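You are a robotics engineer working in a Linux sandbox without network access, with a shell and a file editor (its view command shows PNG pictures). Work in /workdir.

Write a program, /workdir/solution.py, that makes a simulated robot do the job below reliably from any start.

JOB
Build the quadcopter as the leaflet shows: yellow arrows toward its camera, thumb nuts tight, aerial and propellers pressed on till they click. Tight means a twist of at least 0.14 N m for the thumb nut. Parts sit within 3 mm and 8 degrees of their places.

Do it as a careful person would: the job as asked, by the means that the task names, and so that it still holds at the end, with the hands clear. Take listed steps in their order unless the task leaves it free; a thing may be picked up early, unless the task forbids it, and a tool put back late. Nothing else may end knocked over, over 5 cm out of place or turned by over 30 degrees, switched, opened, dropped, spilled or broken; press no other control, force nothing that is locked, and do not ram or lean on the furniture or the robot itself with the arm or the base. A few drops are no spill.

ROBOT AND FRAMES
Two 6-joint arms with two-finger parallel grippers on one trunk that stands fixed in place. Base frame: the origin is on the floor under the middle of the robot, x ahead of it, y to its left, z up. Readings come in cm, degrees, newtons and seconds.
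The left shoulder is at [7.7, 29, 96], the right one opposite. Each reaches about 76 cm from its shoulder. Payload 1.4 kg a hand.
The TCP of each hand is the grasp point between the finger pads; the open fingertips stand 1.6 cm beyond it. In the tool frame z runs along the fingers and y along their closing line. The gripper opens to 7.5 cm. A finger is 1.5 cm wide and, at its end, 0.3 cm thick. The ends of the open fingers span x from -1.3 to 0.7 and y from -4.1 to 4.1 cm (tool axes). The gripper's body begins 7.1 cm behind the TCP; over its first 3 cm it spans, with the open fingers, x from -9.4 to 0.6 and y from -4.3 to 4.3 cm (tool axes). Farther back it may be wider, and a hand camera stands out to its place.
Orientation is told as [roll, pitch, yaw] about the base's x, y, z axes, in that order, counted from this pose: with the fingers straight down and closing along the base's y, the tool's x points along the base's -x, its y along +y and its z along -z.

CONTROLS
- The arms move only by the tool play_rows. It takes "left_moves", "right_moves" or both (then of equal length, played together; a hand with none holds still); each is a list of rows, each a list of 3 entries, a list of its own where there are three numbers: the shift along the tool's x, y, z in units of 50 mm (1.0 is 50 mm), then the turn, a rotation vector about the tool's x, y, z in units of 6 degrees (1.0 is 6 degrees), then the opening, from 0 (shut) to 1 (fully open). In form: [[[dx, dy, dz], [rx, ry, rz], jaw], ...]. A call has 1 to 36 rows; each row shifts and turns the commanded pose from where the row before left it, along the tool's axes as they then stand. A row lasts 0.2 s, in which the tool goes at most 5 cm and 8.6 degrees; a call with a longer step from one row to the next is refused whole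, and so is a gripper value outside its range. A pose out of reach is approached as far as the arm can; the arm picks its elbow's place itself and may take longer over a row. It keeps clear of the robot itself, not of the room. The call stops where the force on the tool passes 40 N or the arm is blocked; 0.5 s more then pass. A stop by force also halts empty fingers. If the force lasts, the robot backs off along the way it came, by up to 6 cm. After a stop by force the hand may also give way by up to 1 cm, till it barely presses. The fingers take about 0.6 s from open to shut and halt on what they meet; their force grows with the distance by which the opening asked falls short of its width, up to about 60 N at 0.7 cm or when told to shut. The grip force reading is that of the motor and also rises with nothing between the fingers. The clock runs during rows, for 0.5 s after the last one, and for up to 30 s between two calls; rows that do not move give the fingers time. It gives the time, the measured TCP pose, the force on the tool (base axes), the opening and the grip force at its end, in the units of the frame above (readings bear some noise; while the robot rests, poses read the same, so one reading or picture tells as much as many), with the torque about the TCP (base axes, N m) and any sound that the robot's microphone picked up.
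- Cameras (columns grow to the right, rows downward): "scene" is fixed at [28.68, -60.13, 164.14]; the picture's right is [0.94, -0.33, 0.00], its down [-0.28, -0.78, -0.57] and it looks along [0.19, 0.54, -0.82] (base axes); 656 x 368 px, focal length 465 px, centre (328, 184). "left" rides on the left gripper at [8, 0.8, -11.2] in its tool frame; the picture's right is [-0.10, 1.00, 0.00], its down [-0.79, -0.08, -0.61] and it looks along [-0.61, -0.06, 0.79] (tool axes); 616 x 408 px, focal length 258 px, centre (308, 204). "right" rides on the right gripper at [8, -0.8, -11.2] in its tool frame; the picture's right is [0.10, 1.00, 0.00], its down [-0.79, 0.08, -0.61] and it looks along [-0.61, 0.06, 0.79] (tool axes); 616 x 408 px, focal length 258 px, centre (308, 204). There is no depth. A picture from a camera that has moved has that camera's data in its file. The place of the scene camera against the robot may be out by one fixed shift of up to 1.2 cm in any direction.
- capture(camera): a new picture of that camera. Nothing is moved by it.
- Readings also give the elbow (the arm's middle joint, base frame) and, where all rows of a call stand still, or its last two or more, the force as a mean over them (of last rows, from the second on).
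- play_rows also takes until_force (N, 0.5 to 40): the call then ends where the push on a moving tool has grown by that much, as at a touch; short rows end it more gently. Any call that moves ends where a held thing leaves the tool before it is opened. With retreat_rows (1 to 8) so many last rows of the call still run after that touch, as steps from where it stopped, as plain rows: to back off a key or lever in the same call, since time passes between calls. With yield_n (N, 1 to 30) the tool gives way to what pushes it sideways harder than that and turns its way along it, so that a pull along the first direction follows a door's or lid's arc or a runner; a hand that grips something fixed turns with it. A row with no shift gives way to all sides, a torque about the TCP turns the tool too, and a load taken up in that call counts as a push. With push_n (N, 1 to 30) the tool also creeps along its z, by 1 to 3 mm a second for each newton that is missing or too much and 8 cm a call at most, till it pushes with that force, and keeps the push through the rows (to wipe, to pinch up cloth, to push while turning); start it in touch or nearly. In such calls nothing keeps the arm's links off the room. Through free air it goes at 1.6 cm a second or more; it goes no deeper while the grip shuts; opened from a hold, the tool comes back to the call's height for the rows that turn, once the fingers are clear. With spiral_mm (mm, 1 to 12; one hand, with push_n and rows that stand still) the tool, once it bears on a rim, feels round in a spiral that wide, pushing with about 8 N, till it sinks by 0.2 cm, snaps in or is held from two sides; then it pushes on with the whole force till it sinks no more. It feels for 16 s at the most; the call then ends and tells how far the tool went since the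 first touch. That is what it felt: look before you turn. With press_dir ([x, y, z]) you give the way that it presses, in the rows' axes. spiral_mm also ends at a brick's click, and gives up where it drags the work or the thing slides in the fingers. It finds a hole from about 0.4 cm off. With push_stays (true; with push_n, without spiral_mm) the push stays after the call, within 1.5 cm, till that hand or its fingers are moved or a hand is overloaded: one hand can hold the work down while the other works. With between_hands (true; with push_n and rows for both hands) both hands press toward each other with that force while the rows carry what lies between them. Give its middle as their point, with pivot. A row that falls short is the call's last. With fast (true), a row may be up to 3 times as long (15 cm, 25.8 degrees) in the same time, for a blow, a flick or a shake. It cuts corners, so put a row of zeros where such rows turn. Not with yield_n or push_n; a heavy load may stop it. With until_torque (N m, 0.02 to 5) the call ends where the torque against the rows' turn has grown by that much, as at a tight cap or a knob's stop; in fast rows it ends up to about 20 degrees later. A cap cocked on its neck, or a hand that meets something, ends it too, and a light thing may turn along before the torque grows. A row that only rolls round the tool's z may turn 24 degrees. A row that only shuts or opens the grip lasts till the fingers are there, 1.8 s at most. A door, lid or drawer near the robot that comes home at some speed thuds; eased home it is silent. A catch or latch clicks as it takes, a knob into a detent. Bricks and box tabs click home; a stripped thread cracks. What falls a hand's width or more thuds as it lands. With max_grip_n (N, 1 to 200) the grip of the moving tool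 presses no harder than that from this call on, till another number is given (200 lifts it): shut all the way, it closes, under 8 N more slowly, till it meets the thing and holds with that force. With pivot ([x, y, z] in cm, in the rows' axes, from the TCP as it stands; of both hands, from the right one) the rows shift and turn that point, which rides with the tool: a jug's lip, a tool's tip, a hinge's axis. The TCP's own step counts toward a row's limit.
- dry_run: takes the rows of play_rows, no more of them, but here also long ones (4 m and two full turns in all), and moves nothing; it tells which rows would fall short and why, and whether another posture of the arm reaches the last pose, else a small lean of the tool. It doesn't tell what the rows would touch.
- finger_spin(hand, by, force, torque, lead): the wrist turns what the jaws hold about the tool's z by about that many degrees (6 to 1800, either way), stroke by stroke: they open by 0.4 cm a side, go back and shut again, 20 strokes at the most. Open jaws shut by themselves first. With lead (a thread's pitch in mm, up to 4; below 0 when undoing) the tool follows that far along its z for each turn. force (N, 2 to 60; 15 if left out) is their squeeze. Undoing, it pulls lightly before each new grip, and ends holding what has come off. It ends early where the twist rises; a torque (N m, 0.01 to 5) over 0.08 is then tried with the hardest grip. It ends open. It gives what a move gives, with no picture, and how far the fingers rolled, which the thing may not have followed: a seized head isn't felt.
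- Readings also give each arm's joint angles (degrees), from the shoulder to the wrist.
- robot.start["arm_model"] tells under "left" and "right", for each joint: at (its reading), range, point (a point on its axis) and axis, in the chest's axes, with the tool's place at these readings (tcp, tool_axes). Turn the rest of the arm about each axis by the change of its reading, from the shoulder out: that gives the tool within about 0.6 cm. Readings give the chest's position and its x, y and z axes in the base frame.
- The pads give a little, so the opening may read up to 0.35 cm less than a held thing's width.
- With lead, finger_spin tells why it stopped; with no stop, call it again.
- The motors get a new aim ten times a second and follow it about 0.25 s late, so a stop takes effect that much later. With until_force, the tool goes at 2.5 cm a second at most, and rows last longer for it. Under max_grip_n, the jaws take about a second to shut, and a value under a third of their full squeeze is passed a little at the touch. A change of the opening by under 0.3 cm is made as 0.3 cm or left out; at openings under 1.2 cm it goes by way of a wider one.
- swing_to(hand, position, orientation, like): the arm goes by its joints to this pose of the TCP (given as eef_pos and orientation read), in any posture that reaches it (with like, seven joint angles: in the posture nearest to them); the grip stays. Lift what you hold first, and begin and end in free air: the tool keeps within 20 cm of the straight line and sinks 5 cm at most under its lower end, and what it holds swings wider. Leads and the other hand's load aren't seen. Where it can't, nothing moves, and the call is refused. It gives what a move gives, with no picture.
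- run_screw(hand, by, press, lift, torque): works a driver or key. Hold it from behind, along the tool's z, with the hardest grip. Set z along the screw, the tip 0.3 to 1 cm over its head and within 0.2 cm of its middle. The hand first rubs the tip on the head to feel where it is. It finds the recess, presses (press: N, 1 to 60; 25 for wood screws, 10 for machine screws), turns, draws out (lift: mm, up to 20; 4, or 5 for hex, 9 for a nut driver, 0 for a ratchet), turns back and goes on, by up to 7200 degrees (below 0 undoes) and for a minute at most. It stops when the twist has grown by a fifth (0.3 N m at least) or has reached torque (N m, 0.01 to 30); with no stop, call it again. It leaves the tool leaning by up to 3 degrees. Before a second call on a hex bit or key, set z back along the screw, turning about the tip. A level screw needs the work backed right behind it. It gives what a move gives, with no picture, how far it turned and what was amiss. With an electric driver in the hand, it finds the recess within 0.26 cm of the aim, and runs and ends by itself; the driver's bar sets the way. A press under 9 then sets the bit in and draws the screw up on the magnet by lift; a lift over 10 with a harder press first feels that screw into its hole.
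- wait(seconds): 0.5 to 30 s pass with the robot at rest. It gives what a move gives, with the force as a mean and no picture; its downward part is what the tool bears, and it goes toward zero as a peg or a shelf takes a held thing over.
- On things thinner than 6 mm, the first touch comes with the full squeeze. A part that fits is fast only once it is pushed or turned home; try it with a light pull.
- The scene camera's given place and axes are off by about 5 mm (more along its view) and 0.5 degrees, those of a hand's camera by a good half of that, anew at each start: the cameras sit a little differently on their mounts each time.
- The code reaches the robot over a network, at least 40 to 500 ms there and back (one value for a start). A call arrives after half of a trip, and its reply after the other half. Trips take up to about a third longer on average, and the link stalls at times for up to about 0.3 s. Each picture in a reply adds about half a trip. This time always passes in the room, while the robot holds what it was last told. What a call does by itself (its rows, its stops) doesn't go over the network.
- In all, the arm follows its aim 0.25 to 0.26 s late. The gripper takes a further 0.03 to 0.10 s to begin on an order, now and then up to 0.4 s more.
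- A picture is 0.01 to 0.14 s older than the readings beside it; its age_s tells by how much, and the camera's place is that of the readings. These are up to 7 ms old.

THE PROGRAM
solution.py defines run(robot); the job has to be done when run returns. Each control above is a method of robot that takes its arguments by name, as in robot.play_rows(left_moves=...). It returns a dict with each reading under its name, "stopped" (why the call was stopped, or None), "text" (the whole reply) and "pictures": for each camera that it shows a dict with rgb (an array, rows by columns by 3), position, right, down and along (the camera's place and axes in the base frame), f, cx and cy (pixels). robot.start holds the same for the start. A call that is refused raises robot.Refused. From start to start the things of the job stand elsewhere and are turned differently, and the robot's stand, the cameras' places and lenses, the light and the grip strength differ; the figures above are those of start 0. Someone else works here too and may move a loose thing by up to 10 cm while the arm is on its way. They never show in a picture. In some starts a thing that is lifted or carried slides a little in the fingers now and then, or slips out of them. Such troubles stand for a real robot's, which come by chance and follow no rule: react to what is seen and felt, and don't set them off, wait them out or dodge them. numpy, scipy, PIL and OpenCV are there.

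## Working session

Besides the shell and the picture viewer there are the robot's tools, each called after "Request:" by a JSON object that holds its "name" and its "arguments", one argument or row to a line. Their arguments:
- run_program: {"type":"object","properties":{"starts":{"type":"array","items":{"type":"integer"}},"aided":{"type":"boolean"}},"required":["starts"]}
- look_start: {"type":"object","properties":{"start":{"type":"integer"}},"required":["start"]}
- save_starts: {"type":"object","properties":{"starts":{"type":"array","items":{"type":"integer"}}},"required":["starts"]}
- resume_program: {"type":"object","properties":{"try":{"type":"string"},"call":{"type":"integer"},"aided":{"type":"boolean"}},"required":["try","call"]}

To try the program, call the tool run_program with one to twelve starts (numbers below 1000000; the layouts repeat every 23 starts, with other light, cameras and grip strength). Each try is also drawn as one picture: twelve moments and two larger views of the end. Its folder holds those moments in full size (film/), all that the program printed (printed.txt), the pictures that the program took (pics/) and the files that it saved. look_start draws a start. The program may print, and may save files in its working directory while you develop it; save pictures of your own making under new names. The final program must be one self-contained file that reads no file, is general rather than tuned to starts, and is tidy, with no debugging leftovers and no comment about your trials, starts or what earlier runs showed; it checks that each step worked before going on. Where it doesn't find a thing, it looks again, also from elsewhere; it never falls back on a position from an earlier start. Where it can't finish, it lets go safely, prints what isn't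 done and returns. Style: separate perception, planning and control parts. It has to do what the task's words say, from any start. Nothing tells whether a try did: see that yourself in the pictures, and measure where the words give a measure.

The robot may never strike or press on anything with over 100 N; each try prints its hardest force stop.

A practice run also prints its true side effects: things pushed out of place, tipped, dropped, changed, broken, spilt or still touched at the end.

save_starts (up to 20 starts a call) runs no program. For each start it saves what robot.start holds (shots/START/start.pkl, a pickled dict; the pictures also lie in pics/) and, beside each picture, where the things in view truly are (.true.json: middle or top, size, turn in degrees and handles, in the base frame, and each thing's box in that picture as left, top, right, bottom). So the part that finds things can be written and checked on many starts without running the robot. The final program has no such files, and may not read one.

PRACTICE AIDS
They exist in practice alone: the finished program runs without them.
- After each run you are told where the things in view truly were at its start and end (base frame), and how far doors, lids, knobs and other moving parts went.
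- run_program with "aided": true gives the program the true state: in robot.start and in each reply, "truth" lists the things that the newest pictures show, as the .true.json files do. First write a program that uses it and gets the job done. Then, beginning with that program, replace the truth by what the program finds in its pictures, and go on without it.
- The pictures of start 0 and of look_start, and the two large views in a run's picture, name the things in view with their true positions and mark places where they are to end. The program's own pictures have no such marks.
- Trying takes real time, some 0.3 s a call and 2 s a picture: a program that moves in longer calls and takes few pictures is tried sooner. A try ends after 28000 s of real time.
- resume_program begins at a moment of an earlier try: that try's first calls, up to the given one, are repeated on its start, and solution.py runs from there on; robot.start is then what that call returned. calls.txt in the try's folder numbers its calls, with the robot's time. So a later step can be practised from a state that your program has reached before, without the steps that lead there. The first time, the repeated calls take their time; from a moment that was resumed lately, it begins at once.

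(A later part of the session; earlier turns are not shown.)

```bash
cd /workdir; sed -n 1,260p src/60_plan.py
```

```text
# =================================================================================== planning: room

def tool_pose(position, bearing, lean, spin=0.0):
    """The fingers lean from straight down toward a bearing, and are then spun about their own axis."""
    return moved(turn(Z, bearing) @ turn(Y, -np.asarray(lean)) @ pose(FINGERS_DOWN) @ turn(Z, spin), position)


def thinned(points, spacing):
    return points[np.unique(np.round(points / spacing), axis=0, return_index=True)[1]]


CAMERA = box((-1.5, 1.5), (-2.2, 2.2), (-2.6, 0.2), "dark").placed(shift(8, 0, -11.2) @ turn(Y, rad(-37.7)))
HAND = Shape([*PALM.solids, CAMERA, box((-2, 8.5), (-0.8, 0.8), (-13.3, -11.7), "dark"),
              rod(3.6, (-20, -13), "dark", at=(-4.4, 0), sides=8)], spacing=0.5)


def hand_clouds():
    """Points on the fingertips, the fingers and the rest of the hand, each with the side that it opens to."""
    finger = FINGERS[0]
    tip = finger.cloud[finger.cloud[:, 2] > -0.9]
    tip = np.vstack([finger.solids[0].corners, thinned(tip[tip[:, 2] < 1.2], 0.55), [(0, 0, 1.55), (0, 0.22, 1.55)]])
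    shank = thinned(finger.cloud[finger.cloud[:, 2] < -1.2], 1.2)
    rest = np.vstack([CAMERA.corners, thinned(HAND.cloud, 2.2)])
    pairs = [np.vstack([np.c_[points * [1, side, 1], np.full(len(points), side / 2)] for side in (1, -1)]) for points in (tip, shank)]
    return *pairs, np.c_[rest, np.zeros(len(rest))]


FINGERTIPS, SHANKS, HAND_BULK = hand_clouds()
# What stands round the mat, in its axes: the table, the leaflet behind the mat, and room for other things.
SURROUNDINGS = Shape([box((-21.5, 40), (-60, 60), (-1, TABLE_TOP - MAT_TOP), "white"), box((29, 40), (-60, 60), (0, 30), "white"),
                      Solid([(x, y, z) for x, z in ((21.5, 0), (40, 0), (29, 28), (40, 28)) for y in (-20, 20)], "white"),
                      *(box((-21, 40), (56 * side, 60 * side), (0, 10), "white") for side in (1, -1))], spacing=20)


class Relief:
    """The heights of bodies on a grid, once for each of three margins round them."""
    CELL, MARGINS, LOW, SIZE = 0.1, (1, 4, 10), np.array([15, -80]), (950, 1600)

    def __init__(self, bodies):
        self.heights = np.zeros((len(self.MARGINS), *self.SIZE), np.float32)
        for body in bodies:
            (i, j), patch = self._patch(body.shape, body.pose.tobytes())
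            field = self.heights[:, i:i + patch.shape[1], j:j + patch.shape[2]]
            np.maximum(field, patch[:, :field.shape[1], :field.shape[2]], out=field)

    @classmethod
    @functools.lru_cache(200)
    def _patch(cls, shape, packed_pose):
        """The first cell and the heights of the piece of the grid that one body covers."""
        at = moved(np.frombuffer(packed_pose).reshape(4, 4), np.r_[-cls.LOW, 0])
        cells = apply(at, shape.corners)[:, :2] / cls.CELL
        first = np.maximum(cells.min(0) - max(cls.MARGINS) - 1, 0).astype(int)
        heights = np.zeros(np.maximum(cells.max(0) + max(cls.MARGINS) + 2 - first, 1).astype(int), np.float32)
        normals = shape.normals @ at[:3, :3].T
        planes = np.split(np.c_[normals, shape.levels + normals @ at[:3, 3]], shape.starts[1:])
        for solid, own in zip(shape.solids, planes):
            corners, own = apply(at, solid.corners), own[own[:, 2] > 0.15]
            outline = cv2.convexHull(np.round(8 * (corners[:, :2] / cls.CELL - first - 0.5))[:, ::-1].astype(np.int32))
            i, j = np.nonzero(cv2.fillConvexPoly(np.zeros(heights.shape, np.uint8), outline, 1, shift=3))
            tops = (own[:, 3] - (np.c_[i, j] + first + 0.5) * cls.CELL @ own[:, :2].T) / own[:, 2]
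            heights[i, j] = np.maximum(heights[i, j], tops.min(1, initial=corners[:, 2].max()))
        discs = [cv2.getStructuringElement(cv2.MORPH_ELLIPSE, (2 * margin + 1,) * 2) for margin in cls.MARGINS]
        return first, np.array([cv2.dilate(heights, disc) for disc in discs])

    def gaps(self, poses, points, margins, widths=0.0):
        """For each margin and pose, the least height of the points over the relief.

        A fourth column of the points tells what share of the width they move along y.
        """
        points = np.c_[points[:, :3], np.ones(len(points)), points[:, 3:].sum(1)].T.astype(np.float32)
        rows = np.concatenate([poses[:, :3], poses[:, :3, 1:2] * np.reshape(widths, (-1, 1, 1))], 2).astype(np.float32)
        rows[:, :2, 3] -= self.LOW
        rows[:, :2] /= self.CELL
        gaps = np.zeros((len(margins), len(poses)))
        for first in range(0, len(poses), 1000):
            x, y, z = np.swapaxes(rows[first:first + 1000], 0, 1) @ points
            cells = x.astype(np.int32) * self.SIZE[1] + y.astype(np.int32)
            gaps[:, first:first + 1000] = [(z - self.heights[k].take(cells, mode="clip")).min(1) for k in margins]
        return gaps

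    def hand_cost(self, tools, widths, openings):
        """How tight it is for a hand to come straight down to these poses and shut; infinite where it would touch."""
        costs, rows = np.zeros(len(tools)), np.arange(len(tools))
        checks = [(FINGERTIPS, openings, (0, 1, 2), 0.12, 0.4), (HAND_BULK, openings, (2,), 0.4, 2),
                  (SHANKS, openings, (1, 2), 0.2, 0.6), (FINGERTIPS, widths, (0,), 0.12, 0.13)]
        for cloud, apart, margins, least, ample in checks:
            gaps = self.gaps(tools[rows], cloud, margins, apart[rows])
            costs[rows] += np.where(gaps[0] < least, np.inf, 0.5 * np.clip((ample - gaps) / (ample - least), 0, 1).sum(0))
            rows = rows[np.isfinite(costs[rows])]
        return costs

    def part_cost(self, kind, poses):
        """Infinite where a part that comes straight down to these poses would be too near to something."""
        return np.where(self.gaps(poses, kind.shape.cloud, [1])[0] > -0.1, 0, np.inf)


def reach_cost(chain, tools):
    """How near to the arm's limits it is to be at these poses, and a little over them."""
    room = chain.room(tools)
    rows = room > 0.2
    room[rows] = np.minimum(room[rows], chain.room(moved(tools[rows], 3 * Z)) + 0.2)
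    return np.where(room > 0.2, 0.35 * np.maximum(3 - room, 0), np.inf)


# ================================================================================== planning: grips

# A way to hold a part: the tool's pose and the point between the pads in the part's axes, the width
# there, the cost, and what it adds to the cost to fit the part with this grip.
Grip = collections.namedtuple("Grip", "pose site width cost fitting")
LEANS = [-45, -40, -30, -20, -10, 0, 10, 20, 30, 35, 40, 45, 50, 55, 60]


def handle(site, bearings, width, depths, leans=LEANS, cost=0.0, fitting=0.0, axes=np.eye(4)):
    """Grips on a site of a part, from bearings and with leans in degrees, and with the fingertips so far past it."""
    return [Grip(moved(axes @ tool_pose((0, 0, 0), rad(bearing), rad(lean)), site) @ shift(0.38 * max(depth, 0), 0, depth - 1.55),
                 site, width, cost + 1.2 * (max(depths) - depth), fitting + 0.3 * ((lean - 15) / 25) ** 2)
            for bearing in bearings for lean in leans for depth in depths]


def end_handle(site, width, depths, cost, pitch=0.0):
    """Grips that shut along a part's z, or so far off it, while it lies on its side."""
    return [grip for side in (1, -1) for grip in handle(site, (0, 180), width, depths, LEANS, cost, np.inf, turn(X, pitch + side * np.pi / 2))]


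def handles_of(kind):
    along, across, all_round, over = (0, 180), (90, 270), range(0, 360, 30), range(-140, 141, 5)
    if kind in (ORANGE_ARM, BLUE_ARM):
        return [*(grip for x, fitting in ((2.4, 0), (3.6, 0.4), (6.0, 2.5)) for grip in handle((x, 0, 0.45), along, 1.56, (0.45, 1.0), fitting=fitting)),
                *handle((-1, 0, 0.6), along, 1.62, (0.1, 0.4), cost=2, fitting=np.inf),
                *handle((MOTOR_OUT, 0, 1.75), all_round, 2.72, [0.2], LEANS[3:], 0.7, np.inf),
                *handle((MOTOR_OUT, 0, 1.9), across, 2.72, (0.4, 0.9), over[::2], 1, np.inf),
                *handle((MOTOR_OUT, 0, -0.9), across, 1.55, [0.4], range(-180, 180, 10), 1, np.inf)]
    if kind is POWER_BOARD:
        return [grip for bearing, width in zip(range(0, 360, 90), (3.22, 3.36) * 2) for back, cost in ((0, 0), (1.1, 0.7))
                for grip in handle(apply(turn(Z, rad(bearing)), (-back, 0, 1.05)), [bearing], width, (-0.1, 0.15, 0.5), cost=cost)]
    if kind is DECK:
        return [*(grip for x in (0, -1.5, 1.5) for grip in handle((x, 0, 1.15), along, 3.0, (0, 0.25, 0.55), cost=0.5 * abs(x))),
                *handle((0, 0, 1.15), across, 5.0, (0, 0.25, 0.55), cost=0.3),
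                *handle((-SOCKET_BACK, 0, 2.45), all_round, 1.52, (-0.1, 0.35), LEANS[5:], 0.8, 1.5)]
    if kind is SPACER:
        return handle((0, 0, 1.5), [0], 1.27, (0.2, 0.5, 0.8), over)
    if kind is NUT:
        return handle((0, 0, 0.8), [0], 2.1, (0, 0.2, 0.45), over)
    if kind is AERIAL:
        return [*handle((0, 0, 5.85), [0], 3.8, (0.5, 1.0, 1.4), over), *handle((0, 0, 1.45), [0], 1.24, (-0.1, 0.3), over, 1, np.inf),
                *handle((0, 0, 3.2), [0], 0.6, [0.4], over, 1.2, np.inf), *end_handle((0, 1.2, 6.03), 1.49, (0.1, 0.5), 1.2)]
    return [*handle((0, 0, 0.85), along, 1.57, (0.1, 0.3, 0.55)),
            *handle((0, 0, 1.35), across, 1.57, (-0.2, 0, 0.2, 0.4), range(-100, 101, 5), 0.5, 2.5),
            *end_handle((0, 0, 1), 2.0, (-0.1, 0.3), 1),
            *(grip for side in (1, -1) for grip in end_handle((2.6 * side, 0, 0.54), 0.2, (-0.1, 0.3), 2.5, side * BLADE_PITCH[kind.name]))]


# Rows of grips that can be used: the gripped part's pose, the grip's number, and the hand's pose, width and opening.
Options = collections.namedtuple("Options", "poses grips tools widths openings costs")


class Grips:
    """The ways of holding one kind of part. Its twins are the turns that leave it as it is."""
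    PLAY, LEAST_PLAY = 0.45, 0.25

    def __init__(self, kind):
        self.kind = kind
        self.poses, self.sites, self.widths, self.costs, self.fitting = map(np.array, zip(*handles_of(kind)))
        spins = turn(Z, rad(np.arange(0, 360, 15.0)))
        self.twins = (kind.symmetries[:, None] @ spins).reshape(-1, 4, 4) if kind.is_round else kind.symmetries

    def at(self, poses, costs=0.0, play=PLAY):
        """The grips from above on the part at each of these poses."""
        tools = poses[:, None] @ self.poses
        turns, grips = np.nonzero((tools[..., 2, 2] < -0.4) & (np.abs(tools[..., 2, 1]) < 0.6))
        costs = np.broadcast_to(costs, len(poses))[turns] + self.costs[grips]
        return Options(poses[turns], grips, tools[turns, grips], self.widths[grips], self.widths[grips] + 2 * play, costs)

    def loosely(self, at):
        """The grips on a part that lies so, with those that turn it a little as the fingers shut on it."""
        exact, rows = self.at(at @ self.twins), []
        sites, closing = apply(exact.poses, self.sites[exact.grips, None])[:, 0], exact.tools[:, :3, 1]
        slopes = np.arcsin(closing[:, 2])
        for levelling, twist, play in itertools.product((0, 1), rad([0, 12, -12, 24, -24, 33, -33]), (self.LEAST_PLAY, 0.5, 0.9, 1.4)):
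            needed = (np.abs(slopes) > 0.04 * levelling - 1e-6) & (np.abs(slopes) < 0.5 + (1 - levelling)) & (play < 0.6 + 3 * abs(twist))
            step = turn(Z, twist, sites) @ turn(unit(np.cross(closing, Z)), -levelling * slopes, sites)
            costs = exact.costs + 4 * (abs(twist) + levelling * np.abs(slopes)) + 0.3 * (play > 0.6)
            option = Options(step @ exact.poses, exact.grips, step @ exact.tools, exact.widths, exact.widths + 2 * play, costs)
            rows.append([column[needed & (option.openings < 7.4)] for column in option])
        return Options(*map(np.concatenate, zip(*rows)))

    def lapsing(self, at):
        """The grips that leave a part so, with those from which it still has to tip back to its rest."""
        tilts = rad([0, 10, -10, 20, -20] if self.kind in PROPELLERS and at[2, 2] > 0.9 else [0])
        poses = at @ self.twins[:, None] @ shift(z=0.85 * np.abs(np.sin(tilts))) @ turn(X, tilts)
        return self.at(poses.reshape(-1, 4, 4), np.tile(3 * np.abs(tilts), len(self.twins)))

    def usable(self, found, at, relief):
        """Those options in which the open hand gets past the relief, and past the part itself as it lies."""
        costs = found.costs + 3 * np.abs(found.tools[:, 2, 1])
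        own = Relief([Body(self.kind.shape, at)])
        near, farther = own.gaps(found.tools, FINGERTIPS, (0, 1), found.openings)
        costs = np.where((near > 0.1) & (np.abs(found.tools[:, 2, 1]) < 0.45), costs + 0.6 * (farther < 0.1) + 2 * np.maximum(0.3 - near, 0), np.inf)
        rows = np.flatnonzero(np.isfinite(costs))
        costs[rows] += relief.hand_cost(found.tools[rows], found.widths[rows], found.openings[rows])
        rows = np.flatnonzero(np.isfinite(costs))
        costs[rows[own.gaps(found.tools[rows], SHANKS, [0], found.openings[rows])[0] < 0.1]] = np.inf
        return Options(*(column[np.isfinite(costs)] for column in found._replace(costs=costs)))


grips_of = functools.cache(Grips)


# ================================================================================== planning: moves

# Where a part is taken up: its pose as the shut fingers have it, and how far they must open before.
Taking = collections.namedtuple("Taking", "part pose opening")
# Where a part is let go: at its slot, or at a spot where it will come to this rest.
Leaving = collections.namedtuple("Leaving", "pose slot rest")
# One pick and place. The grip is the tool's pose in the part's axes.
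Move = collections.namedtuple("Move", "side grip width taking leaving cost")


class Table:
    """For each hand and grip, the cheapest way to take up or to leave a part."""

    def __init__(self, kind):
        self.costs = np.full((len(SIDES), len(grips_of(kind).poses)), np.inf)
        self.ways = np.empty(self.costs.shape, object)

    def offer(self, hand, grips, costs, way):
        """Takes in rows of grips and costs; way gives what is to be kept for a row."""
        order = np.argsort(costs)
        for row in order[np.unique(grips[order], return_index=True)[1]]:
            if costs[row] < self.costs[hand, grips[row]]:
                self.costs[hand, grips[row]], self.ways[hand, grips[row]] = costs[row], way(row)


class Planner:
    """Finds the next move on a part's way to its slot, by free spots on the mat if need be.

    Ghosts are bodies that aren't there yet, but that a move should allow for.
    """
    MOVE_COST, CLEARING_COST = 3.0, 8.0

    def __init__(self, scene):
        self.scene, self.random, self.within_reach = scene, np.random.default_rng(0), set()

    def fixed_relief(self, ghosts=()):
        scene = self.scene
        return Relief([scene.mat, Body(SURROUNDINGS, scene.mat.pose), *scene.holders, *scene.built, *ghosts])

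    def loose_relief(self, *left_out):
        return Relief([body for body in self.scene.loose if body not in left_out])

    def next_move(self, steps):
        """The next move for these open slots of each step, or None if there is no way."""
        for part in self.scene.loose:
            if part not in self.within_reach:
                self.within_reach.add(part)
                move = self._shut_in(part, steps) and self._parking(part, steps, [])
                if move:
                    self.within_reach.remove(part)
```

```bash
cd /workdir; sed -n 261,500p src/60_plan.py
```

```text
                    return move
        farthest = max(slot.goal[0, 3] for slot in steps[0])
        for slots in ([slot for slot in steps[0] if slot.goal[0, 3] > farthest - 3], steps[0]):
            for kind in dict.fromkeys(slot.kind for slot in slots):
                takings = self._takings([part for part in self.scene.loose if part.kind is kind], kind, self.fixed_relief())
                leavings = self._fittings([slot for slot in slots if slot.kind is kind], [])
                if (takings.costs + leavings.costs).min() > takings.costs.min() + leavings.costs.min() + self.MOVE_COST:
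                    self._add_spots(kind, leavings, leavings, [])
                move = self._cleared(self._best(kind, takings, leavings), steps, [])
                if move:
                    return move
        return None

    def _ghosts(self, kind, steps):
        """The parts that will have been fitted when it is the turn of this kind."""
        before = itertools.takewhile(lambda slots: all(slot.kind is not kind for slot in slots), steps)
        return [Body(slot.kind.shape, slot.goal) for slots in before for slot in slots]

    def _shut_in(self, part, steps):
        """Whether a part will be hard to get at once those before it are fitted."""
        ghosts = self._ghosts(part.kind, steps)
        now, then = (self._takings([part], part.kind, self.fixed_relief(more), Relief([])).costs.min() for more in ([], ghosts))
        return then > now + self.MOVE_COST

    def _parking(self, part, steps, waiting):
        """A move that puts a part where it is out of the way of the drone and of the waiting moves."""
        kind, ghosts = part.kind, self._ghosts(part.kind, steps)
        slots = [slot for slots in steps for slot in slots if slot.kind is kind]
        keep_clear = [Body(slot.kind.shape, slot.goal) for slot in steps[0]]
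        for move in waiting:
            for at in (move.taking.pose, move.leaving.pose):
                keep_clear += [Body(shape, at @ move.grip) for shape in (HAND, *FINGERS)] + [Body(move.taking.part.shape, at)]
        spots = Table(kind)
        self._add_spots(kind, self._fittings(slots, ghosts), spots, ghosts, keep_clear)
        return self._cleared(self._best(kind, self._takings([part], kind, self.fixed_relief()), spots), steps, waiting)

    def _cleared(self, move, steps, waiting):
        """The move itself, or the one that takes away a loose part that is in its way."""
        if move is None:
            return None
        part = move.taking.part
        poses = np.array([move.taking.pose, move.leaving.pose])
        widths, openings = np.full(2, move.width), np.array([move.taking.opening, move.width + 2 * Grips.LEAST_PLAY])
        for other in self.scene.loose:
            if other is not part and norm(poses[:, :3, 3] - other.middle, axis=1).min() < 28:
                relief = Relief([other])
                if np.isinf(relief.hand_cost(poses @ move.grip, widths, openings).sum() + relief.part_cost(part.kind, poses[1:])[0]):
                    waits = len(waiting) > 2 or any(other is earlier.taking.part for earlier in waiting)
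                    return None if waits else self._parking(other, steps, waiting + [move])
        return move

    def _takings(self, parts, kind, fixed, loose=None):
        table, grips = Table(kind), grips_of(kind)
        for part in parts:
            found = grips.usable(grips.loosely(part.pose), part.pose, fixed)
            crowding = (loose or self.loose_relief(part)).hand_cost(found.tools, found.widths, found.openings)
            costs = found.costs + np.minimum(crowding, self.CLEARING_COST) + part.failures * self.random.uniform(0, 2, len(crowding))
            for hand, chain in enumerate(self.scene.chains):
                table.offer(hand, found.grips, costs + reach_cost(chain, found.tools),
                            lambda row: Taking(part, found.poses[row], found.openings[row]))
        return table

    def _fittings(self, slots, ghosts):
        kind = slots[0].kind
        table, grips, fixed, loose = Table(kind), grips_of(kind), self.fixed_relief(ghosts), self.loose_relief()
        spins = rad(np.arange(0, 360, 15.0) if kind.is_round or kind in PROPELLERS else np.zeros(1))
        for slot in slots:
            askew = (kind in PROPELLERS) * 1.0 * (np.abs(np.sin(spins)) > 0.1)
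            at = slot.goal
            found = grips.usable(grips.at(at @ turn(Z, spins), askew, Grips.LEAST_PLAY), at, fixed)
            crowding = loose.hand_cost(found.tools, found.widths, found.openings)
            costs = found.costs + np.minimum(crowding, self.CLEARING_COST) + grips.fitting[found.grips]
            for hand, chain in enumerate(self.scene.chains):
                table.offer(hand, found.grips, costs + reach_cost(chain, found.tools), lambda row: Leaving(found.poses[row], slot, None))
        return table

    def _add_spots(self, kind, goals, spots, ghosts, keep_clear=()):
        """Offers to the table of spots those from which further moves lead to the goals."""
        scene, layers = self.scene, []
        relief = self.fixed_relief([*ghosts, *scene.loose])
        crowded = Relief([*scene.holders, *scene.built, *scene.loose, *ghosts, *keep_clear])
        for rest in kind.rests[:kind.rests_on_mat]:
            steps = self._free_places(kind, rest, crowded)[:80 if kind.is_round else 300]
            if len(steps):
                taking = self._spot_table(kind, True, rest, steps, relief)
                alike = kind not in PROPELLERS or rest[2, 2] < 0.9
                layers.append((rest, steps, taking[0], *(taking if alike else self._spot_table(kind, False, rest, steps, relief))))
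        for rest, steps, taking, leaving, poses in layers * 4:
            onward = (taking + np.minimum(goals.costs, spots.costs)).min((1, 2)) + self.MOVE_COST + 1.5 * (rest[2, 2] < 0.9)
            totals = leaving + onward[:, None, None]
            for hand, (best, costs) in enumerate(zip(totals.argmin(0), totals.min(0))):
                spots.offer(hand, np.arange(len(best)), costs, lambda row: Leaving(poses(best[row], hand, row), None, steps[best[row]] @ rest))

    def _free_places(self, kind, rest, relief):
        """Random shifts and turns that bring a part from its rest to where it lies free on the mat."""
        places = apply(self.scene.mat.pose, self.random.uniform([-17, -40, 0], [12, 40, 0], (3000, 3)))
        steps = shift(*places.T[:2]) @ turn(Z, self.random.uniform(-np.pi, np.pi, len(places)))
        corners = apply(steps @ rest, kind.shape.corners[::4])
        steps = steps[beyond_mat(self.scene.mat, corners.reshape(-1, 3)).reshape(len(steps), -1).max(1) < -1]
        return steps[relief.gaps(moved(steps @ rest, -MAT_TOP / 2 * Z), thinned(kind.shape.cloud, 0.8), [2])[0] > 0]

    def _spot_table(self, kind, taking, rest, steps, relief):
        """The cost for each spot, hand and grip, and a function that gives the pose of the part gripped so."""
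        grips, middle = grips_of(kind), shift(*self.scene.mat.pose[:2, 3])
        at = middle @ rest
        found = grips.usable(grips.at(at @ grips.twins) if taking else grips.lapsing(at), at, Relief([self.scene.mat]))
        steps = steps @ inverse(middle)
        tools = steps[:, None] @ found.tools
        reach = np.array([reach_cost(chain, tools.reshape(-1, 4, 4)).reshape(tools.shape[:2]) for chain in self.scene.chains])
        spots, rows = np.nonzero(np.isfinite(reach).any(0))
        room = relief.hand_cost(tools[spots, rows], found.widths[rows], found.openings[rows]) + found.costs[rows]
        table = np.full((len(steps), len(SIDES), len(grips.poses)), np.inf)
        chosen = np.zeros(table.shape, int)
        for hand, costs in enumerate(room + reach[:, spots, rows]):
            order = np.argsort(-costs)
            cells = spots[order], hand, found.grips[rows[order]]
            table[cells], chosen[cells] = costs[order], rows[order]
        return table, lambda spot, hand, grip: steps[spot] @ found.poses[chosen[spot, hand, grip]]

    @staticmethod
    def _best(kind, takings, leavings):
        totals, grips = takings.costs + leavings.costs, grips_of(kind)
        best = hand, grip = np.unravel_index(totals.argmin(), totals.shape)
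        if np.isfinite(totals[best]):
            return Move(SIDES[hand], grips.poses[grip], grips.widths[grip], takings.ways[best], leavings.ways[best], totals[best])
        return None


# ================================================================================= planning: routes

# Balls round the hand and the wrist: x, y, z and radius in the tool's axes.
HAND_BALLS = np.array([(0, 0, 0, 1.9), (-1, 2.5, -1, 2.7), (-1, -2.5, -1, 2.7), (-3, 0, -4.5, 5.2), (-4.4, 0, -8, 6),
                       (-4.4, 0, -13, 4), (-4.4, 0, -17, 5), (8.6, 0, -12, 2.7), (3.5, 0, -12.5, 2.2)])
FOREARM_RADIUS, ARMS_APART = 4.5, 2.5
# Left hand's stations for the survey: x, y, z, and bearing, lean and spin in degrees.
SURVEY = [(60, 40, 92, -30, 30, 45), (54, 48, 88, -30, 15, 45), (48, 48, 88, 0, 0, 90), (36, 48, 88, -30, 30, 0),
          (42, 32, 88, 30, 15, -45), (60, 32, 92, 30, 30, 0), (54, 24, 92, 0, 15, 0), (42, 24, 88, 0, -10, 0),
          (36, 0, 92, 0, 15, 0), (48, 0, 92, -30, 15, 90), (54, 8, 92, -30, 15, 90), (60, 24, 92, -30, 15, 90)]


def survey_stations(side):
    """The right hand goes round the mirrored stations half a round later, which keeps the hands apart."""
    stations = np.array(SURVEY, float)
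    if side == "right":
        stations = np.roll(stations * [1, -1, 1, -1, 1, -1], len(stations) // 2, axis=0)
    return tool_pose(stations[:, :3], *rad(stations[:, 3:].T))


def home_pose(chain):
    return tool_pose((44, 40 * chain.sign, 96), 0, rad(15))


def paced(route, speed=1.0):
    """Thins a dense route out to one pose a row, easing in and out."""
    shifts = norm(np.diff(route[:, :3, 3], axis=0), axis=1) / 4.0
    turns = norm(rotvec(inverse(route[:-1]) @ route[1:]), axis=1) / rad(8)
    effort = np.r_[0, np.cumsum(np.maximum(shifts, turns))] / speed
    count = math.ceil(effort[-1] + 1.9)
    rates = np.minimum(np.minimum(np.arange(1, count + 1) * 0.35, (np.arange(count, 0, -1) - 0.6) * 0.35), 1)
    return route[np.minimum(np.searchsorted(effort, np.cumsum(rates) / rates.sum() * effort[-1]), len(route) - 1)]


def route_between(chain, start, goal, relief, load):
    """Rows of poses from start to goal: straight up, over the relief by even turns of the joints, straight down.

    The load holds the points of what is carried, in the tool's axes.
    """
    points = np.vstack([FINGERTIPS, SHANKS, HAND_BULK, np.c_[load, np.zeros(len(load))]])
    for level in np.arange(min(start[2, 3], goal[2, 3]), MAT_TOP + 30, 1.5):
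        ends = np.array([moved(at, max(level - at[2, 3], 0) * Z) for at in (start, goal)])
        swing = chain.true_tool(np.linspace(*chain.joints_for(ends), 120))
        away = np.minimum(*(norm(swing[:, :3, 3] - at[:3, 3], axis=1) + 5 * angle_between(swing[:, :3, 0], at[:3, 0]) for at in ends))
        gaps = np.minimum(*(relief.gaps(swing, points, [2], width)[0] for width in (0, 7.5)))
        if np.all(gaps > np.minimum(1 + 0.5 * away, 3)):
            break
    return paced(np.concatenate([[start], blend(start, ends[0], 40), swing[1:-1], blend(ends[1], goal, 40)]))


def arm_balls(chain, tools):
    """Balls round the forearm and the hand for each of these poses."""
    points = apply(chain.placement(), chain.forward(chain.joints_for(tools))[1])
    forearm = points[:, 2:3] + np.linspace(0, 1, 5)[:, None] * (points[:, 3:4] - points[:, 2:3])
    return np.concatenate([apply(tools, HAND_BALLS[:, :3]), forearm], 1), np.r_[HAND_BALLS[:, 3], [FOREARM_RADIUS] * 5]


def arm_gaps(chain, tools, other_chain, other_tools):
    """The gap between the two arms for each pair of their poses."""
    (a, radii), (b, other_radii) = arm_balls(chain, tools), arm_balls(other_chain, other_tools)
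    distances = cdist(a.reshape(-1, 3), b.reshape(-1, 3)).reshape(*a.shape[:2], *b.shape[:2])
    return (distances - radii[:, None, None] - other_radii).min((1, 3))


def staggered(chains, routes):
    """The two routes with one of them delayed as little as keeps the arms apart, or None if nothing does."""
    gaps = arm_gaps(chains[0], routes[0], chains[1], routes[1])
    clear = ndimage.minimum_filter(gaps, 3, mode="nearest") >= min(ARMS_APART, gaps[0, 0] - 0.7, gaps[-1, -1] - 0.7)
    lengths = np.array(gaps.shape)
    delays = [np.array([max(-k, 0), max(k, 0)]) for k in range(-lengths[1] - 1, lengths[0] + 2)]
    for delay in sorted(delays, key=lambda delay: ((lengths + delay).max(), delay.sum())):
        rows = np.clip(np.arange((lengths + delay).max())[:, None] - delay, 0, lengths - 1)
        if clear[rows[:, 0], rows[:, 1]].all():
            return [route[own] for route, own in zip(routes, rows.T)]
    return None


def watch_pose(chain, present, point, other_chain, other_tools, other_width, relief, built):
    """A pose from which an idle hand's camera sees a point well, and from the side of the other hand's view."""
    random, count = np.random.default_rng(0), 5000
    bearings = heading(point - chain.foot) + random.uniform(-1.3, 1.3, count)
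    lenses = tool_pose((0, 0, 0), bearings, random.uniform(-0.2, 0.9, count), random.uniform(-1.5, 1.5, count)) @ chain.mount
    sights = (lenses[:, :3, :3] @ unit(random.uniform([-0.75, -0.5, 1], [0.75, -0.22, 1], (count, 3)))[..., None])[..., 0]
    distances = random.uniform(15, 30, count)
    lenses[:, :3, 3] = point - distances[:, None] * sights
    tools, own_sight = lenses @ inverse(chain.mount), unit(point - (other_tools[0] @ other_chain.mount)[:3, 3])
    sideways = unit(np.cross(own_sight, Z))
    merits = np.abs(sights @ sideways) + 0.3 * (1 + sights[:, 2]) - distances / 25 - norm(tools[:, :3, 3] - present[:3, 3], axis=1) / 150
    rows = np.flatnonzero((chain.room(tools) > 2) & (sights[:, 2] < -0.2) & (sights[:, 2] > -0.8))
    rows = rows[relief.gaps(tools[rows], np.vstack([FINGERTIPS, HAND_BULK]), [2], 7.5)[0] > 3]
    rows = rows[arm_gaps(chain, tools[rows], other_chain, other_tools).min(1) > ARMS_APART + 1.5] if len(rows) else rows
    if not len(rows):
        return None
    marks = point + np.array([(0.7 * a, 0.7 * b, z) for a, b in CORNERS for z in (0, 1)] + [(0, 0, 0.2)] * 4)
    eyes = np.repeat(lenses[rows, :3, 3], len(marks), 0)
    towards = np.tile(marks, (len(rows), 1)) - eyes
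    hidden = np.zeros(len(eyes), bool)
    fingers = [Body(shape, other_tools[0] @ shift(y=side * other_width / 2)) for shape, side in zip(FINGERS, (1, -1))]
    for body in [Body(HAND, other_tools[0]), *fingers, *built]:
        hidden |= body.shape.cast(apply(inverse(body.pose), eyes), unit(towards) @ body.pose[:3, :3])[0] < norm(towards, axis=1) - 0.9
    return tools[rows[np.argmax(merits[rows] - 2 * hidden.reshape(len(rows), -1).mean(1))]]
```

```bash
cd /workdir; cat src/70_control.py src/80_job.py; cat dev/trace.py dev/mock.py dev/rec.py dev/x_arms.py dev/env.py
```

```text
# ==================================================================================== control: arms

FULL_OPENING = 7.5


def twist_between(a, b):
    """The shift and the rotation vector from pose a to pose b, in the base frame."""
    return np.r_[b[:3, 3] - a[:3, 3], rotvec(b[:3, :3] @ a[:3, :3].T)]


def twisted(at, twist):
    return pose(Rotation.from_rotvec(twist[3:]).as_matrix() @ at[:3, :3], at[:3, 3] + twist[:3])


class Hand:
    """One arm: its newest readings, what it was last told, and the part that it holds.

    The lags tell how far each joint stays behind its command, for a turn in either sense.
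    """
    USUAL_LAGS = rad([0.12, 0.35, 0.45, 0.3, 0.19, 0.19])

    def __init__(self, start, side):
        self.side, self.chain, self.opening, self.held, self.stance = side, Chain(start, side), FULL_OPENING, None, None
        self.take(start)
        self.command, self.lags = self.stance.read, np.array([-self.USUAL_LAGS, self.USUAL_LAGS])

    @property
    def tool(self):
        return self.stance.tool

    @property
    def part_pose(self):
        return self.tool @ self.held.pose

    def take(self, reply):
        side, fix = self.side, self.stance.fix if self.stance else np.eye(4)
        self.stance = Stance(self.chain, read_pose(reply, side), read_joints(reply, side), reply[side + "_width"], fix)
        self.force, self.moment = np.array(reply[side + "_ft_force"]), np.array(reply[side + "_moment"])

    def commands_for(self, route):
        """The poses to tell the arm so that its tool truly follows the route."""
        return self.chain.command_for(route @ inverse(self.stance.fix))

    def joint_turns(self, a, b):
        return np.linalg.solve(self.chain.jacobian(self.stance.joints), twist_between(a, b))

    def led(self, target, start=None):
        """The command that makes up for the joints' friction on the way to a near target."""
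        command = self.commands_for(target)
        turns = self.joint_turns(self.stance.read if start is None else self.commands_for(start), command)
        share = np.clip(0.5 + turns / (0.4 * self.USUAL_LAGS), 0, 1)
        return twisted(command, self.chain.jacobian(self.stance.joints) @ (self.lags[0] + share * (self.lags[1] - self.lags[0])))

    def learn(self, before):
        """Takes in how far the joints have stayed behind in a slow, free move from the reading before."""
        turns, lags = self.joint_turns(before, self.stance.read), self.joint_turns(self.stance.read, self.command)
        for row, sense in enumerate((-1, 1)):
            telling = (sense * turns > 0.5 * self.USUAL_LAGS) | (sense * lags > sense * self.lags[row])
            self.lags[row] += 0.5 * telling * (np.clip(lags, -4 * self.USUAL_LAGS, 4 * self.USUAL_LAGS) - self.lags[row])


class Rig:
    """Sends rows to both hands, takes pictures and keeps the readings."""
    ROWS = 36

    def __init__(self, robot):
        self.robot, self.sounds = robot, ""
        self.hands = [Hand(robot.start, side) for side in SIDES]

    def other(self, hand):
        return self.hands[hand is self.hands[0]]

    def play(self, moves, **options):
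        """Plays lists of (commanded pose, opening) for one hand or both; tells why it was stopped, if it was."""
        rows = {hand.side: self._rows(hand, steps) for hand, steps in moves.items()}
        count = max(map(len, rows.values()))
        for own in rows.values():
            own += [[[0, 0, 0], [0, 0, 0], own[-1][2]]] * (count - len(own))
        size = math.ceil(count / math.ceil(count / self.ROWS))
        for first in range(0, count, size):
            reply = self.robot.play_rows(**{side + "_moves": own[first:first + size] for side, own in rows.items()}, **options)
            for hand in self.hands:
                hand.take(reply)
            if reply["stopped"]:
                for hand in moves:
                    hand.command = hand.stance.read
                break
        self.reply = reply
        return reply["stopped"]

    @staticmethod
    def _rows(hand, steps):
        rows = []
        for target, opening in steps:
            way = offset(hand.command, target)
            for command in blend(hand.command, target, max(1, math.ceil(max(norm(way[:3]) / 4.9, norm(way[3:]) / rad(8.5))))):
                step = offset(hand.command, command)
                rows.append([(step[:3] / 5).tolist(), (step[3:] / rad(6)).tolist(), float(min(opening / FULL_OPENING, 1))])
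                hand.command, hand.opening = command, opening
        return rows

    def follow(self, routes):
        """Moves hands along routes through free air; each ends with its opening."""
        moves = {}
        for hand, (route, opening) in routes.items():
            hand.stance.fix = np.eye(4)
            commands = hand.commands_for(route)
            moves[hand] = [(command, hand.opening if k < 2 else opening) for k, command in enumerate([*commands, commands[-1]])]
        return self.play(moves)

    def glide(self, hand, target, speed=0.8, free=True):
        """Moves a hand straight to a near target, by up to so many cm a row and easing out."""
        way, before = twist_between(hand.tool, target), hand.stance.read
        length = max(norm(way[:3]), 12 * norm(way[3:]))
        count = math.ceil(length / speed + 1.2)
        shares = 1 - (1 - np.arange(1, count + 1) / count) ** 1.6
        commands = [hand.led(twisted(hand.tool, share * way)) for share in shares]
        stopped = self.play({hand: [(command, hand.opening) for command in commands]})
        if free and not stopped:
            hand.learn(before)
        return stopped

    def settle(self, hand, target, level=0.06, height=0.12, tries=4):
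        """Glides to a target till the readings put the TCP that near to it; tells whether they do."""
        for attempt in range(tries + 1):
            miss = twist_between(hand.tool, target)
            if norm(miss[:2]) < level and abs(miss[2]) < height and norm(miss[3:]) < rad(0.6):
                return True
            if attempt == tries or self.glide(hand, target):
                return False

    def set_opening(self, hand, opening, **options):
        self.play({hand: [(hand.command, opening)]}, **options)

    def look(self, *hands):
        stances = {hand.side: hand.stance for hand in self.hands}
        return [View(self.robot.capture(camera=hand.side)["pictures"][hand.side], hand.side, stances) for hand in hands]


# ================================================================================= control: the job

class Builder:
    """Carries the planner's moves out, and checks each of them in the pictures and the readings."""
    HOVER = 3.0

    def __init__(self, robot):
        self.rig = Rig(robot)
        self.scene = self.planner = None
        self.steps = []

    # ---------------------------------------------------------------------------- getting about

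    def relief(self):
        return self.planner.fixed_relief(self.scene.loose) if self.scene else Relief([])

    def travel(self, hand, goal, opening, other_goal=None):
        """Takes a hand to a pose through free air, and the other one to its goal, or else out of the way."""
        other, relief = self.rig.other(hand), self.relief()
        chains, home = [hand.chain, other.chain], home_pose(other.chain)

        def route(own, start, end):
            load = apply(own.held.pose, own.held.shape.cloud) if own.held else np.zeros((0, 3))
            return route_between(own.chain, start, end, relief, load)

        own = route(hand, hand.tool, goal)
        if other_goal is None:
            choices = [other.tool[None], route(other, other.tool, home)]
        else:
            choices = [route(other, other.tool, other_goal)]
        away = route(other, other.tool, moved(home, [-12, 8 * other.chain.sign, 4]))
        choices += [np.concatenate([away, route(other, away[-1], other_goal)])] if other_goal is not None else []
        for choice in choices + [away]:
            both = staggered(chains, [own, choice])
            if both:
                moves = {hand: (both[0], opening)} | ({other: (both[1], FULL_OPENING)} if len(choice) > 1 else {})
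                return not self.rig.follow(moves)
        return False

    def look(self, *hands):
        views = self.rig.look(*hands)
        self.scene.balance(views)
        return views

    def survey(self):
        """Pictures of the whole mat from both hands."""
        views, (left, right) = [], self.rig.hands
        for goals in zip(*map(survey_stations, SIDES)):
            self.travel(left, goals[0], FULL_OPENING, goals[1])
            views += self.rig.look(left, right)
        return views

    def search(self):
        views = self.survey()
        self.scene.balance(views)
        self.scene.search(views)

    # ---------------------------------------------------------------------------------- handling

    def take(self, hand, move):
        """Grips the move's part and lifts it; tells whether the hand then holds it."""
        part, rig, scene = move.taking.part, self.rig, self.scene
        grasp, expected = inverse(part.pose) @ move.taking.pose @ move.grip, part.pose
        self.travel(hand, moved(part.pose @ grasp, self.HOVER * Z), move.taking.opening)
        views = self.look(hand)
        if scene.refit(part, views, 0.35) < 0.12:
            scene.loose.remove(part)
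            return False
        if not part.kind.alike(part.pose, expected, 0.5, 8):
            return False
        rig.glide(hand, moved(part.pose @ grasp, 0.8 * Z))
        views += self.look(hand)
        scene.refit(part, views, 0.15)
        rig.settle(hand, part.pose @ grasp, 0.1, 0.12, 3)
        miss = offset(hand.tool, part.pose @ grasp) * [1, 0, 1, 0, 1, 0]
        rig.set_opening(hand, 0)
        if abs(hand.stance.width - move.width + 0.1) > 0.35:
            part.failures += 1
            rig.set_opening(hand, move.taking.opening)
            rig.glide(hand, moved(hand.tool, self.HOVER * Z))
            return False
        scene.loose.remove(part)
        hand.held = Body(part.shape, nudge(miss) @ inverse(move.grip), hand.side, part.kind)
        scene.carried.append(hand.held)
        rig.glide(hand, moved(hand.tool, self.HOVER * Z), 1.2)
        views = self.look(hand)
        Fit(views, scene.bodies, Unknowns({hand.held: hand.held.belief(0.2, 3)}, [], [])).run(10, 6, 3)
        return True

    def let_go(self, hand, play):
        """Opens the fingers and lifts the hand off the part; returns the part as it was last held."""
        part = Body(hand.held.shape, hand.part_pose, kind=hand.held.kind)
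        self.scene.carried.remove(hand.held)
        hand.held = None
        self.rig.set_opening(hand, hand.stance.width + 0.1 + 2 * play)
        self.rig.glide(hand, moved(hand.tool, self.HOVER * Z))
        return part

    def put_down(self, hand, leaving):
        tool = leaving.pose @ inverse(hand.held.pose)
        self.travel(hand, moved(tool, self.HOVER * Z), 0)
        self.rig.glide(hand, moved(tool, 0.5 * Z))
        self.rig.settle(hand, moved(tool, 0.08 * Z), 0.25, 0.12, 2)
        part = self.let_go(hand, Grips.PLAY)
        part.pose = leaving.rest
        self.scene.loose.append(part)
        if self.scene.refit(part, self.look(hand), 0.4) < 0.12:
            self.scene.loose.remove(part)

    def align(self, hand, spread):
        """Measures with both cameras how the held part lies in the hand and stands to the drone."""
        views = self.look(*self.rig.hands)
        return self.scene.measure({hand.held: hand.held.belief(spread, 15 * spread)}, views, round(3 + 30 * spread), 5, 3)[0]

    def bring(self, hand, leaving):
        """Takes the held part to just over its slot, with the other hand's camera looking on."""
        slot, other = leaving.slot, self.rig.other(hand)
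        tools = moved(leaving.pose @ inverse(hand.held.pose), np.array([slot.entry + 1.2, 0, slot.entry + 5])[:, None] * Z)
        point = apply(leaving.pose, slot.entry * Z)
        watch = watch_pose(other.chain, other.tool, point, hand.chain, tools, hand.stance.width, self.relief(), self.scene.built)
        self.travel(hand, moved(tools[0], 1.0 * Z), 0, watch)
        self.rig.glide(hand, tools[0])

    def engage(self, hand, leaving):
        """Lowers the held part on to its post or into its socket; tells whether it has gone in."""
        slot, rig = leaving.slot, self.rig

        def aim(height):
            return moved(leaving.pose, height * Z) @ inverse(hand.held.pose)

        def height():
            return hand.part_pose[2, 3] - leaving.pose[2, 3]

        self.align(hand, 0.2)
        for attempt in range(4):
            rig.glide(hand, aim(slot.entry + 0.45))
            self.align(hand, 0.08)
            rig.settle(hand, aim(slot.entry + 0.25), 0.05, 0.15, 3)
            for told in slot.entry - np.array([0.05, 0.35, 0.65]):
                rig.glide(hand, aim(told), 0.3, free=False)
            self.align(hand, 0.08)
            if height() < slot.entry - 0.3:
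                return True
            rig.glide(hand, moved(hand.tool, 0.9 * Z), free=False)
        return False

    def lower(self, hand, leaving):
        """Slides the part down to its seat."""
        for _ in range(8):
            height = hand.part_pose[2, 3] - leaving.pose[2, 3]
            if height < 0.15:
                return True
            told = max(height - 1.2, -0.1) if height < 0.6 or height > 1.5 else height - 0.5
            self.rig.glide(hand, moved(leaving.pose, told * Z) @ inverse(hand.held.pose), 0.4, free=False)
        return False

    def fit(self, hand, leaving):
        slot = leaving.slot
        self.bring(hand, leaving)
        if self.engage(hand, leaving):
            self.lower(hand, leaving)
        part = self.let_go(hand, Grips.LEAST_PLAY)
        self.scene.built.append(part)
        self.scene.measure({part: part.belief(0.2, 3)}, self.look(*self.rig.hands), 10, 5, 3)
        slot.part = part
        return True

    # ------------------------------------------------------------------------------------ the job

    def begin(self):
        self.scene = Scene(self.survey(), {hand.side: hand.chain for hand in self.rig.hands})
        self.planner, self.steps = Planner(self.scene), leaflet_steps(self.scene.built[0])

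    def open_steps(self):
        return [slots for slots in ([slot for slot in step if not slot.part] for step in self.steps) if slots]

    def advance(self):
        if any(map(self.scene.missing, LOOSE_KINDS)):
            self.search()
        move = self.planner.next_move(self.open_steps())
        if move is None:
            return False
        hand = self.rig.hands[SIDES.index(move.side)]
        if self.take(hand, move):
            (self.fit if move.leaving.slot else self.put_down)(hand, move.leaving)
        return True


# ---- development only
import time as _time
np.set_printoptions(linewidth=200, suppress=True, precision=2)
_B = [None]
def _t(): return "%6.1f #%d" % (getattr(_B[0].rig, "reply", {}).get("clock", 0), len(_B[0].rig.robot.log) - 1)
def _f(T): return '(%.1f,%.1f,%.1f) L%.0f b%.0f' % (*T[:3, 3], np.degrees(np.arctan2(-T[2, 0], -T[2, 2])), np.degrees(heading(np.cross(T[:3, 1], Z))))
def _e(a, b): return np.array2string(twist_between(a, b) * [10, 10, 10, 57.3, 57.3, 57.3], precision=1)
LOG = []
def say(*a): LOG.append(_t() + " " + " ".join(map(str, a)))
def _wrap(cls, name, after=None, before=None):
    inner = getattr(cls, name)
    def call(self, *a, **k):
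        state = before(self, *a, **k) if before else None
        r = inner(self, *a, **k)
        if after: after(self, r, state, *a, **k)
        return r
    setattr(cls, name, call)
_wrap(Builder, "take", lambda s, r, st, h, m: say("  taken", r, "w %.2f/%.2f" % (h.stance.width, m.width), _e(inverse(m.grip), h.held.pose) if h.held else ""),
      lambda s, h, m: say("MOVE", m.taking.part.kind.name, m.side, _f(m.taking.pose @ m.grip), "->", _f(m.leaving.pose @ m.grip), m.leaving.slot.name if m.leaving.slot else "spot", "cost %.1f" % m.cost))
_wrap(Scene, "refit", lambda s, r, st, p, v, sp: say("    refit", p.kind.name, "%.2f" % r, _e(st, p.pose)), lambda s, p, v, sp: p.pose)
_wrap(Scene, "measure", lambda s, r, st, b, v, *re: say("    measure", np.array(r), *[_e(a, p.pose) for a, p in zip(st, b)], "fix", *[_e(np.eye(4), x.stance.fix) for x in v]), lambda s, b, v, *re: [p.pose for p in b])
_wrap(Rig, "glide", lambda s, r, st, h, t, *a, **k: say("      glide", st, "miss", _e(t, h.tool), "F", h.force, r or ""), lambda s, h, t, *a, **k: _e(h.tool, t))
_wrap(Rig, "play", lambda s, r, st, *a, **k: [say("  !!", l) for l in s.reply["text"].splitlines() if l.split(":")[0].replace("left", "").replace("right", "").strip() not in ("clock", "_eef_pos", "_orientation", "_ft_force", "_moment", "_width", "_gripper_force", "_joint angles", "_elbow", "_mean force", "chest position", "chest axes", "joints allow a turn about the tool's z of", "truth")])
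_wrap(Builder, "travel", lambda s, r, st, h, g, *a: say("    travel", h.side, r, _e(g, h.tool), "other", _f(s.rig.other(h).tool)) if s.scene else None)
_wrap(Builder, "engage", lambda s, r, st, h, l: say("  engaged", r))
_wrap(Builder, "lower", lambda s, r, st, h, l: say("  lowered", r, _e(l.pose, h.part_pose)))
_wrap(Builder, "fit", lambda s, r, st, h, l: say("FITTED", l.slot.name, r, _e(l.pose, l.slot.part.pose) if l.slot.part else ""))
_wrap(Builder, "search", lambda s, r, st: say("SEARCHED; missing", [(k.name, s.scene.missing(k)) for k in LOOSE_KINDS if s.scene.missing(k)]))
def start_number(robot):
    key = np.r_[robot.start["left_eef_pos"], robot.start["right_eef_pos"], robot.start["pictures"]["scene"]["position"]]
    return int(np.argmin(norm(np.array(START_KEYS) - key, axis=1)))
def traced(robot, body):
    robot = Recorder(robot) if not hasattr(robot, "log") else robot
    b = _B[0] = Builder(robot)
    try:
        body(b)
    except Exception:
        LOG.append(traceback.format_exc()); print(LOG[-1][-600:])
    finally:
        robot.dump(); open("trace.txt", "w").write("\n".join(LOG) + "\n")
# a kinematic stand-in: the survey is replayed from the log, later pictures are blank
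exec(open('/workdir/dev/env.py').read());exec(open('/workdir/dev/data.py').read())
for f in ('rec','keys','trace'): exec(open(f'/workdir/dev/{f}.py').read())
class Mock:
    class Refused(Exception): pass
    def __init__(s,n):
        s.start=pickle.load(open(f'/workdir/shots/{n}/start.pkl','rb'));s.ch={k:Chain(s.start,k) for k in SIDES}
        s.T={k:read_pose(s.start,k) for k in SIDES};s.w={k:7.5 for k in SIDES};s.clock=0;s.grip=1;s.worst=[]
    def play_rows(s,**kw):
        d={'stopped':None,'text':''}
        for k in SIDES:
            rows=kw.get(k+'_moves',[])
            for r in rows:
                assert norm(r[0])<=1.0001 and norm(r[1])*6<=8.6 and 0<=r[2]<=1,r
                s.T[k]=s.T[k]@nudge(np.r_[np.array(r[0])*5,np.array(r[1])*rad(6)]);s.w[k]=r[2]*7.5 if r[2] else s.grip
                room=s.ch[k].room(s.T[k])
                if room<-0.5: s.worst.append((k,round(s.clock),round(float(room),1)))
            n=len(rows) if rows else locals().get('n',0)
            j=np.degrees(s.ch[k].joints_for(s.T[k]))
            d.update({k+'_eef_pos':s.T[k][:3,3].tolist(),k+'_orientation':Rotation.from_matrix(s.T[k][:3,:3]@FINGERS_DOWN).as_euler('xyz',degrees=True).tolist(),
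                k+'_joint angles':np.insert(j,2,0).tolist(),k+'_width':s.w[k],k+'_ft_force':[0,0,0],k+'_moment':[0,0,0]})
        s.clock+=0.2*n+0.7;d['clock']=s.clock;return d
    def capture(s,camera):
        s.clock+=.25;p=dict(s.start['pictures'][camera]);p['rgb']=np.full_like(p['rgb'],150);return {'pictures':{camera:p}}
def mocked(n):
    m=Mock(n);b=_B[0]=Builder(Recorder(m));ch,V,sc=load_scene(n);sc.carried=[];sc.mat_colours={}
    for h in b.rig.hands: h.chain.calibration=ch[h.side].calibration;h.stance.refresh()
    sc.chains=[h.chain for h in b.rig.hands]
    sc.built[0].pose=shift(*sc.built[0].pose[:3,3])@turn(Z,heading(sc.built[0].pose[:3,0]))
    b.scene=sc;b.planner=Planner(sc);b.steps=leaflet_steps(sc.built[0])
    return m,b
agreement=lambda *a:0.5
_take=Builder.take
def _mock_take(s,h,mv):
    s.rig.robot._r.grip=mv.width-.1;return _take(s,h,mv)
Builder.take=_mock_take


import pickle, time, traceback
class Recorder:
    def __init__(self, robot):
        self._r, self.start, self.Refused, self.log = robot, robot.start, robot.Refused, [("start", {}, self._light(robot.start))]
    def _light(self, d):
        d = dict(d)
        d["pictures"] = {k: {a: b for a, b in p.items() if a != "rgb"} for k, p in d.get("pictures", {}).items()}
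        return d
    def __getattr__(self, name):
        def call(**kw):
            try:
                d = getattr(self._r, name)(**kw)
            except self.Refused as e:
                self.log.append((name, kw, {"refused": str(e)}))
                raise
            self.log.append((name, kw, self._light(d)))
            return d
        return call
    def dump(self):
        pickle.dump(self.log, open("log.pkl", "wb"))
def run(robot):
    def body(b):
        b.begin()
        for _ in range(4):
            if not b.advance(): say("no move"); break
    traced(robot, body)
import glob,pickle,sys,os,time
os.environ['OPENBLAS_NUM_THREADS']='1'
for _f in sorted(glob.glob('/workdir/src/*.py')): exec(compile(open(_f).read(),_f,'exec'))
np.set_printoptions(linewidth=200,suppress=True,precision=2)
sys.path.insert(0,'/workdir/dev')
from mont import mont
```

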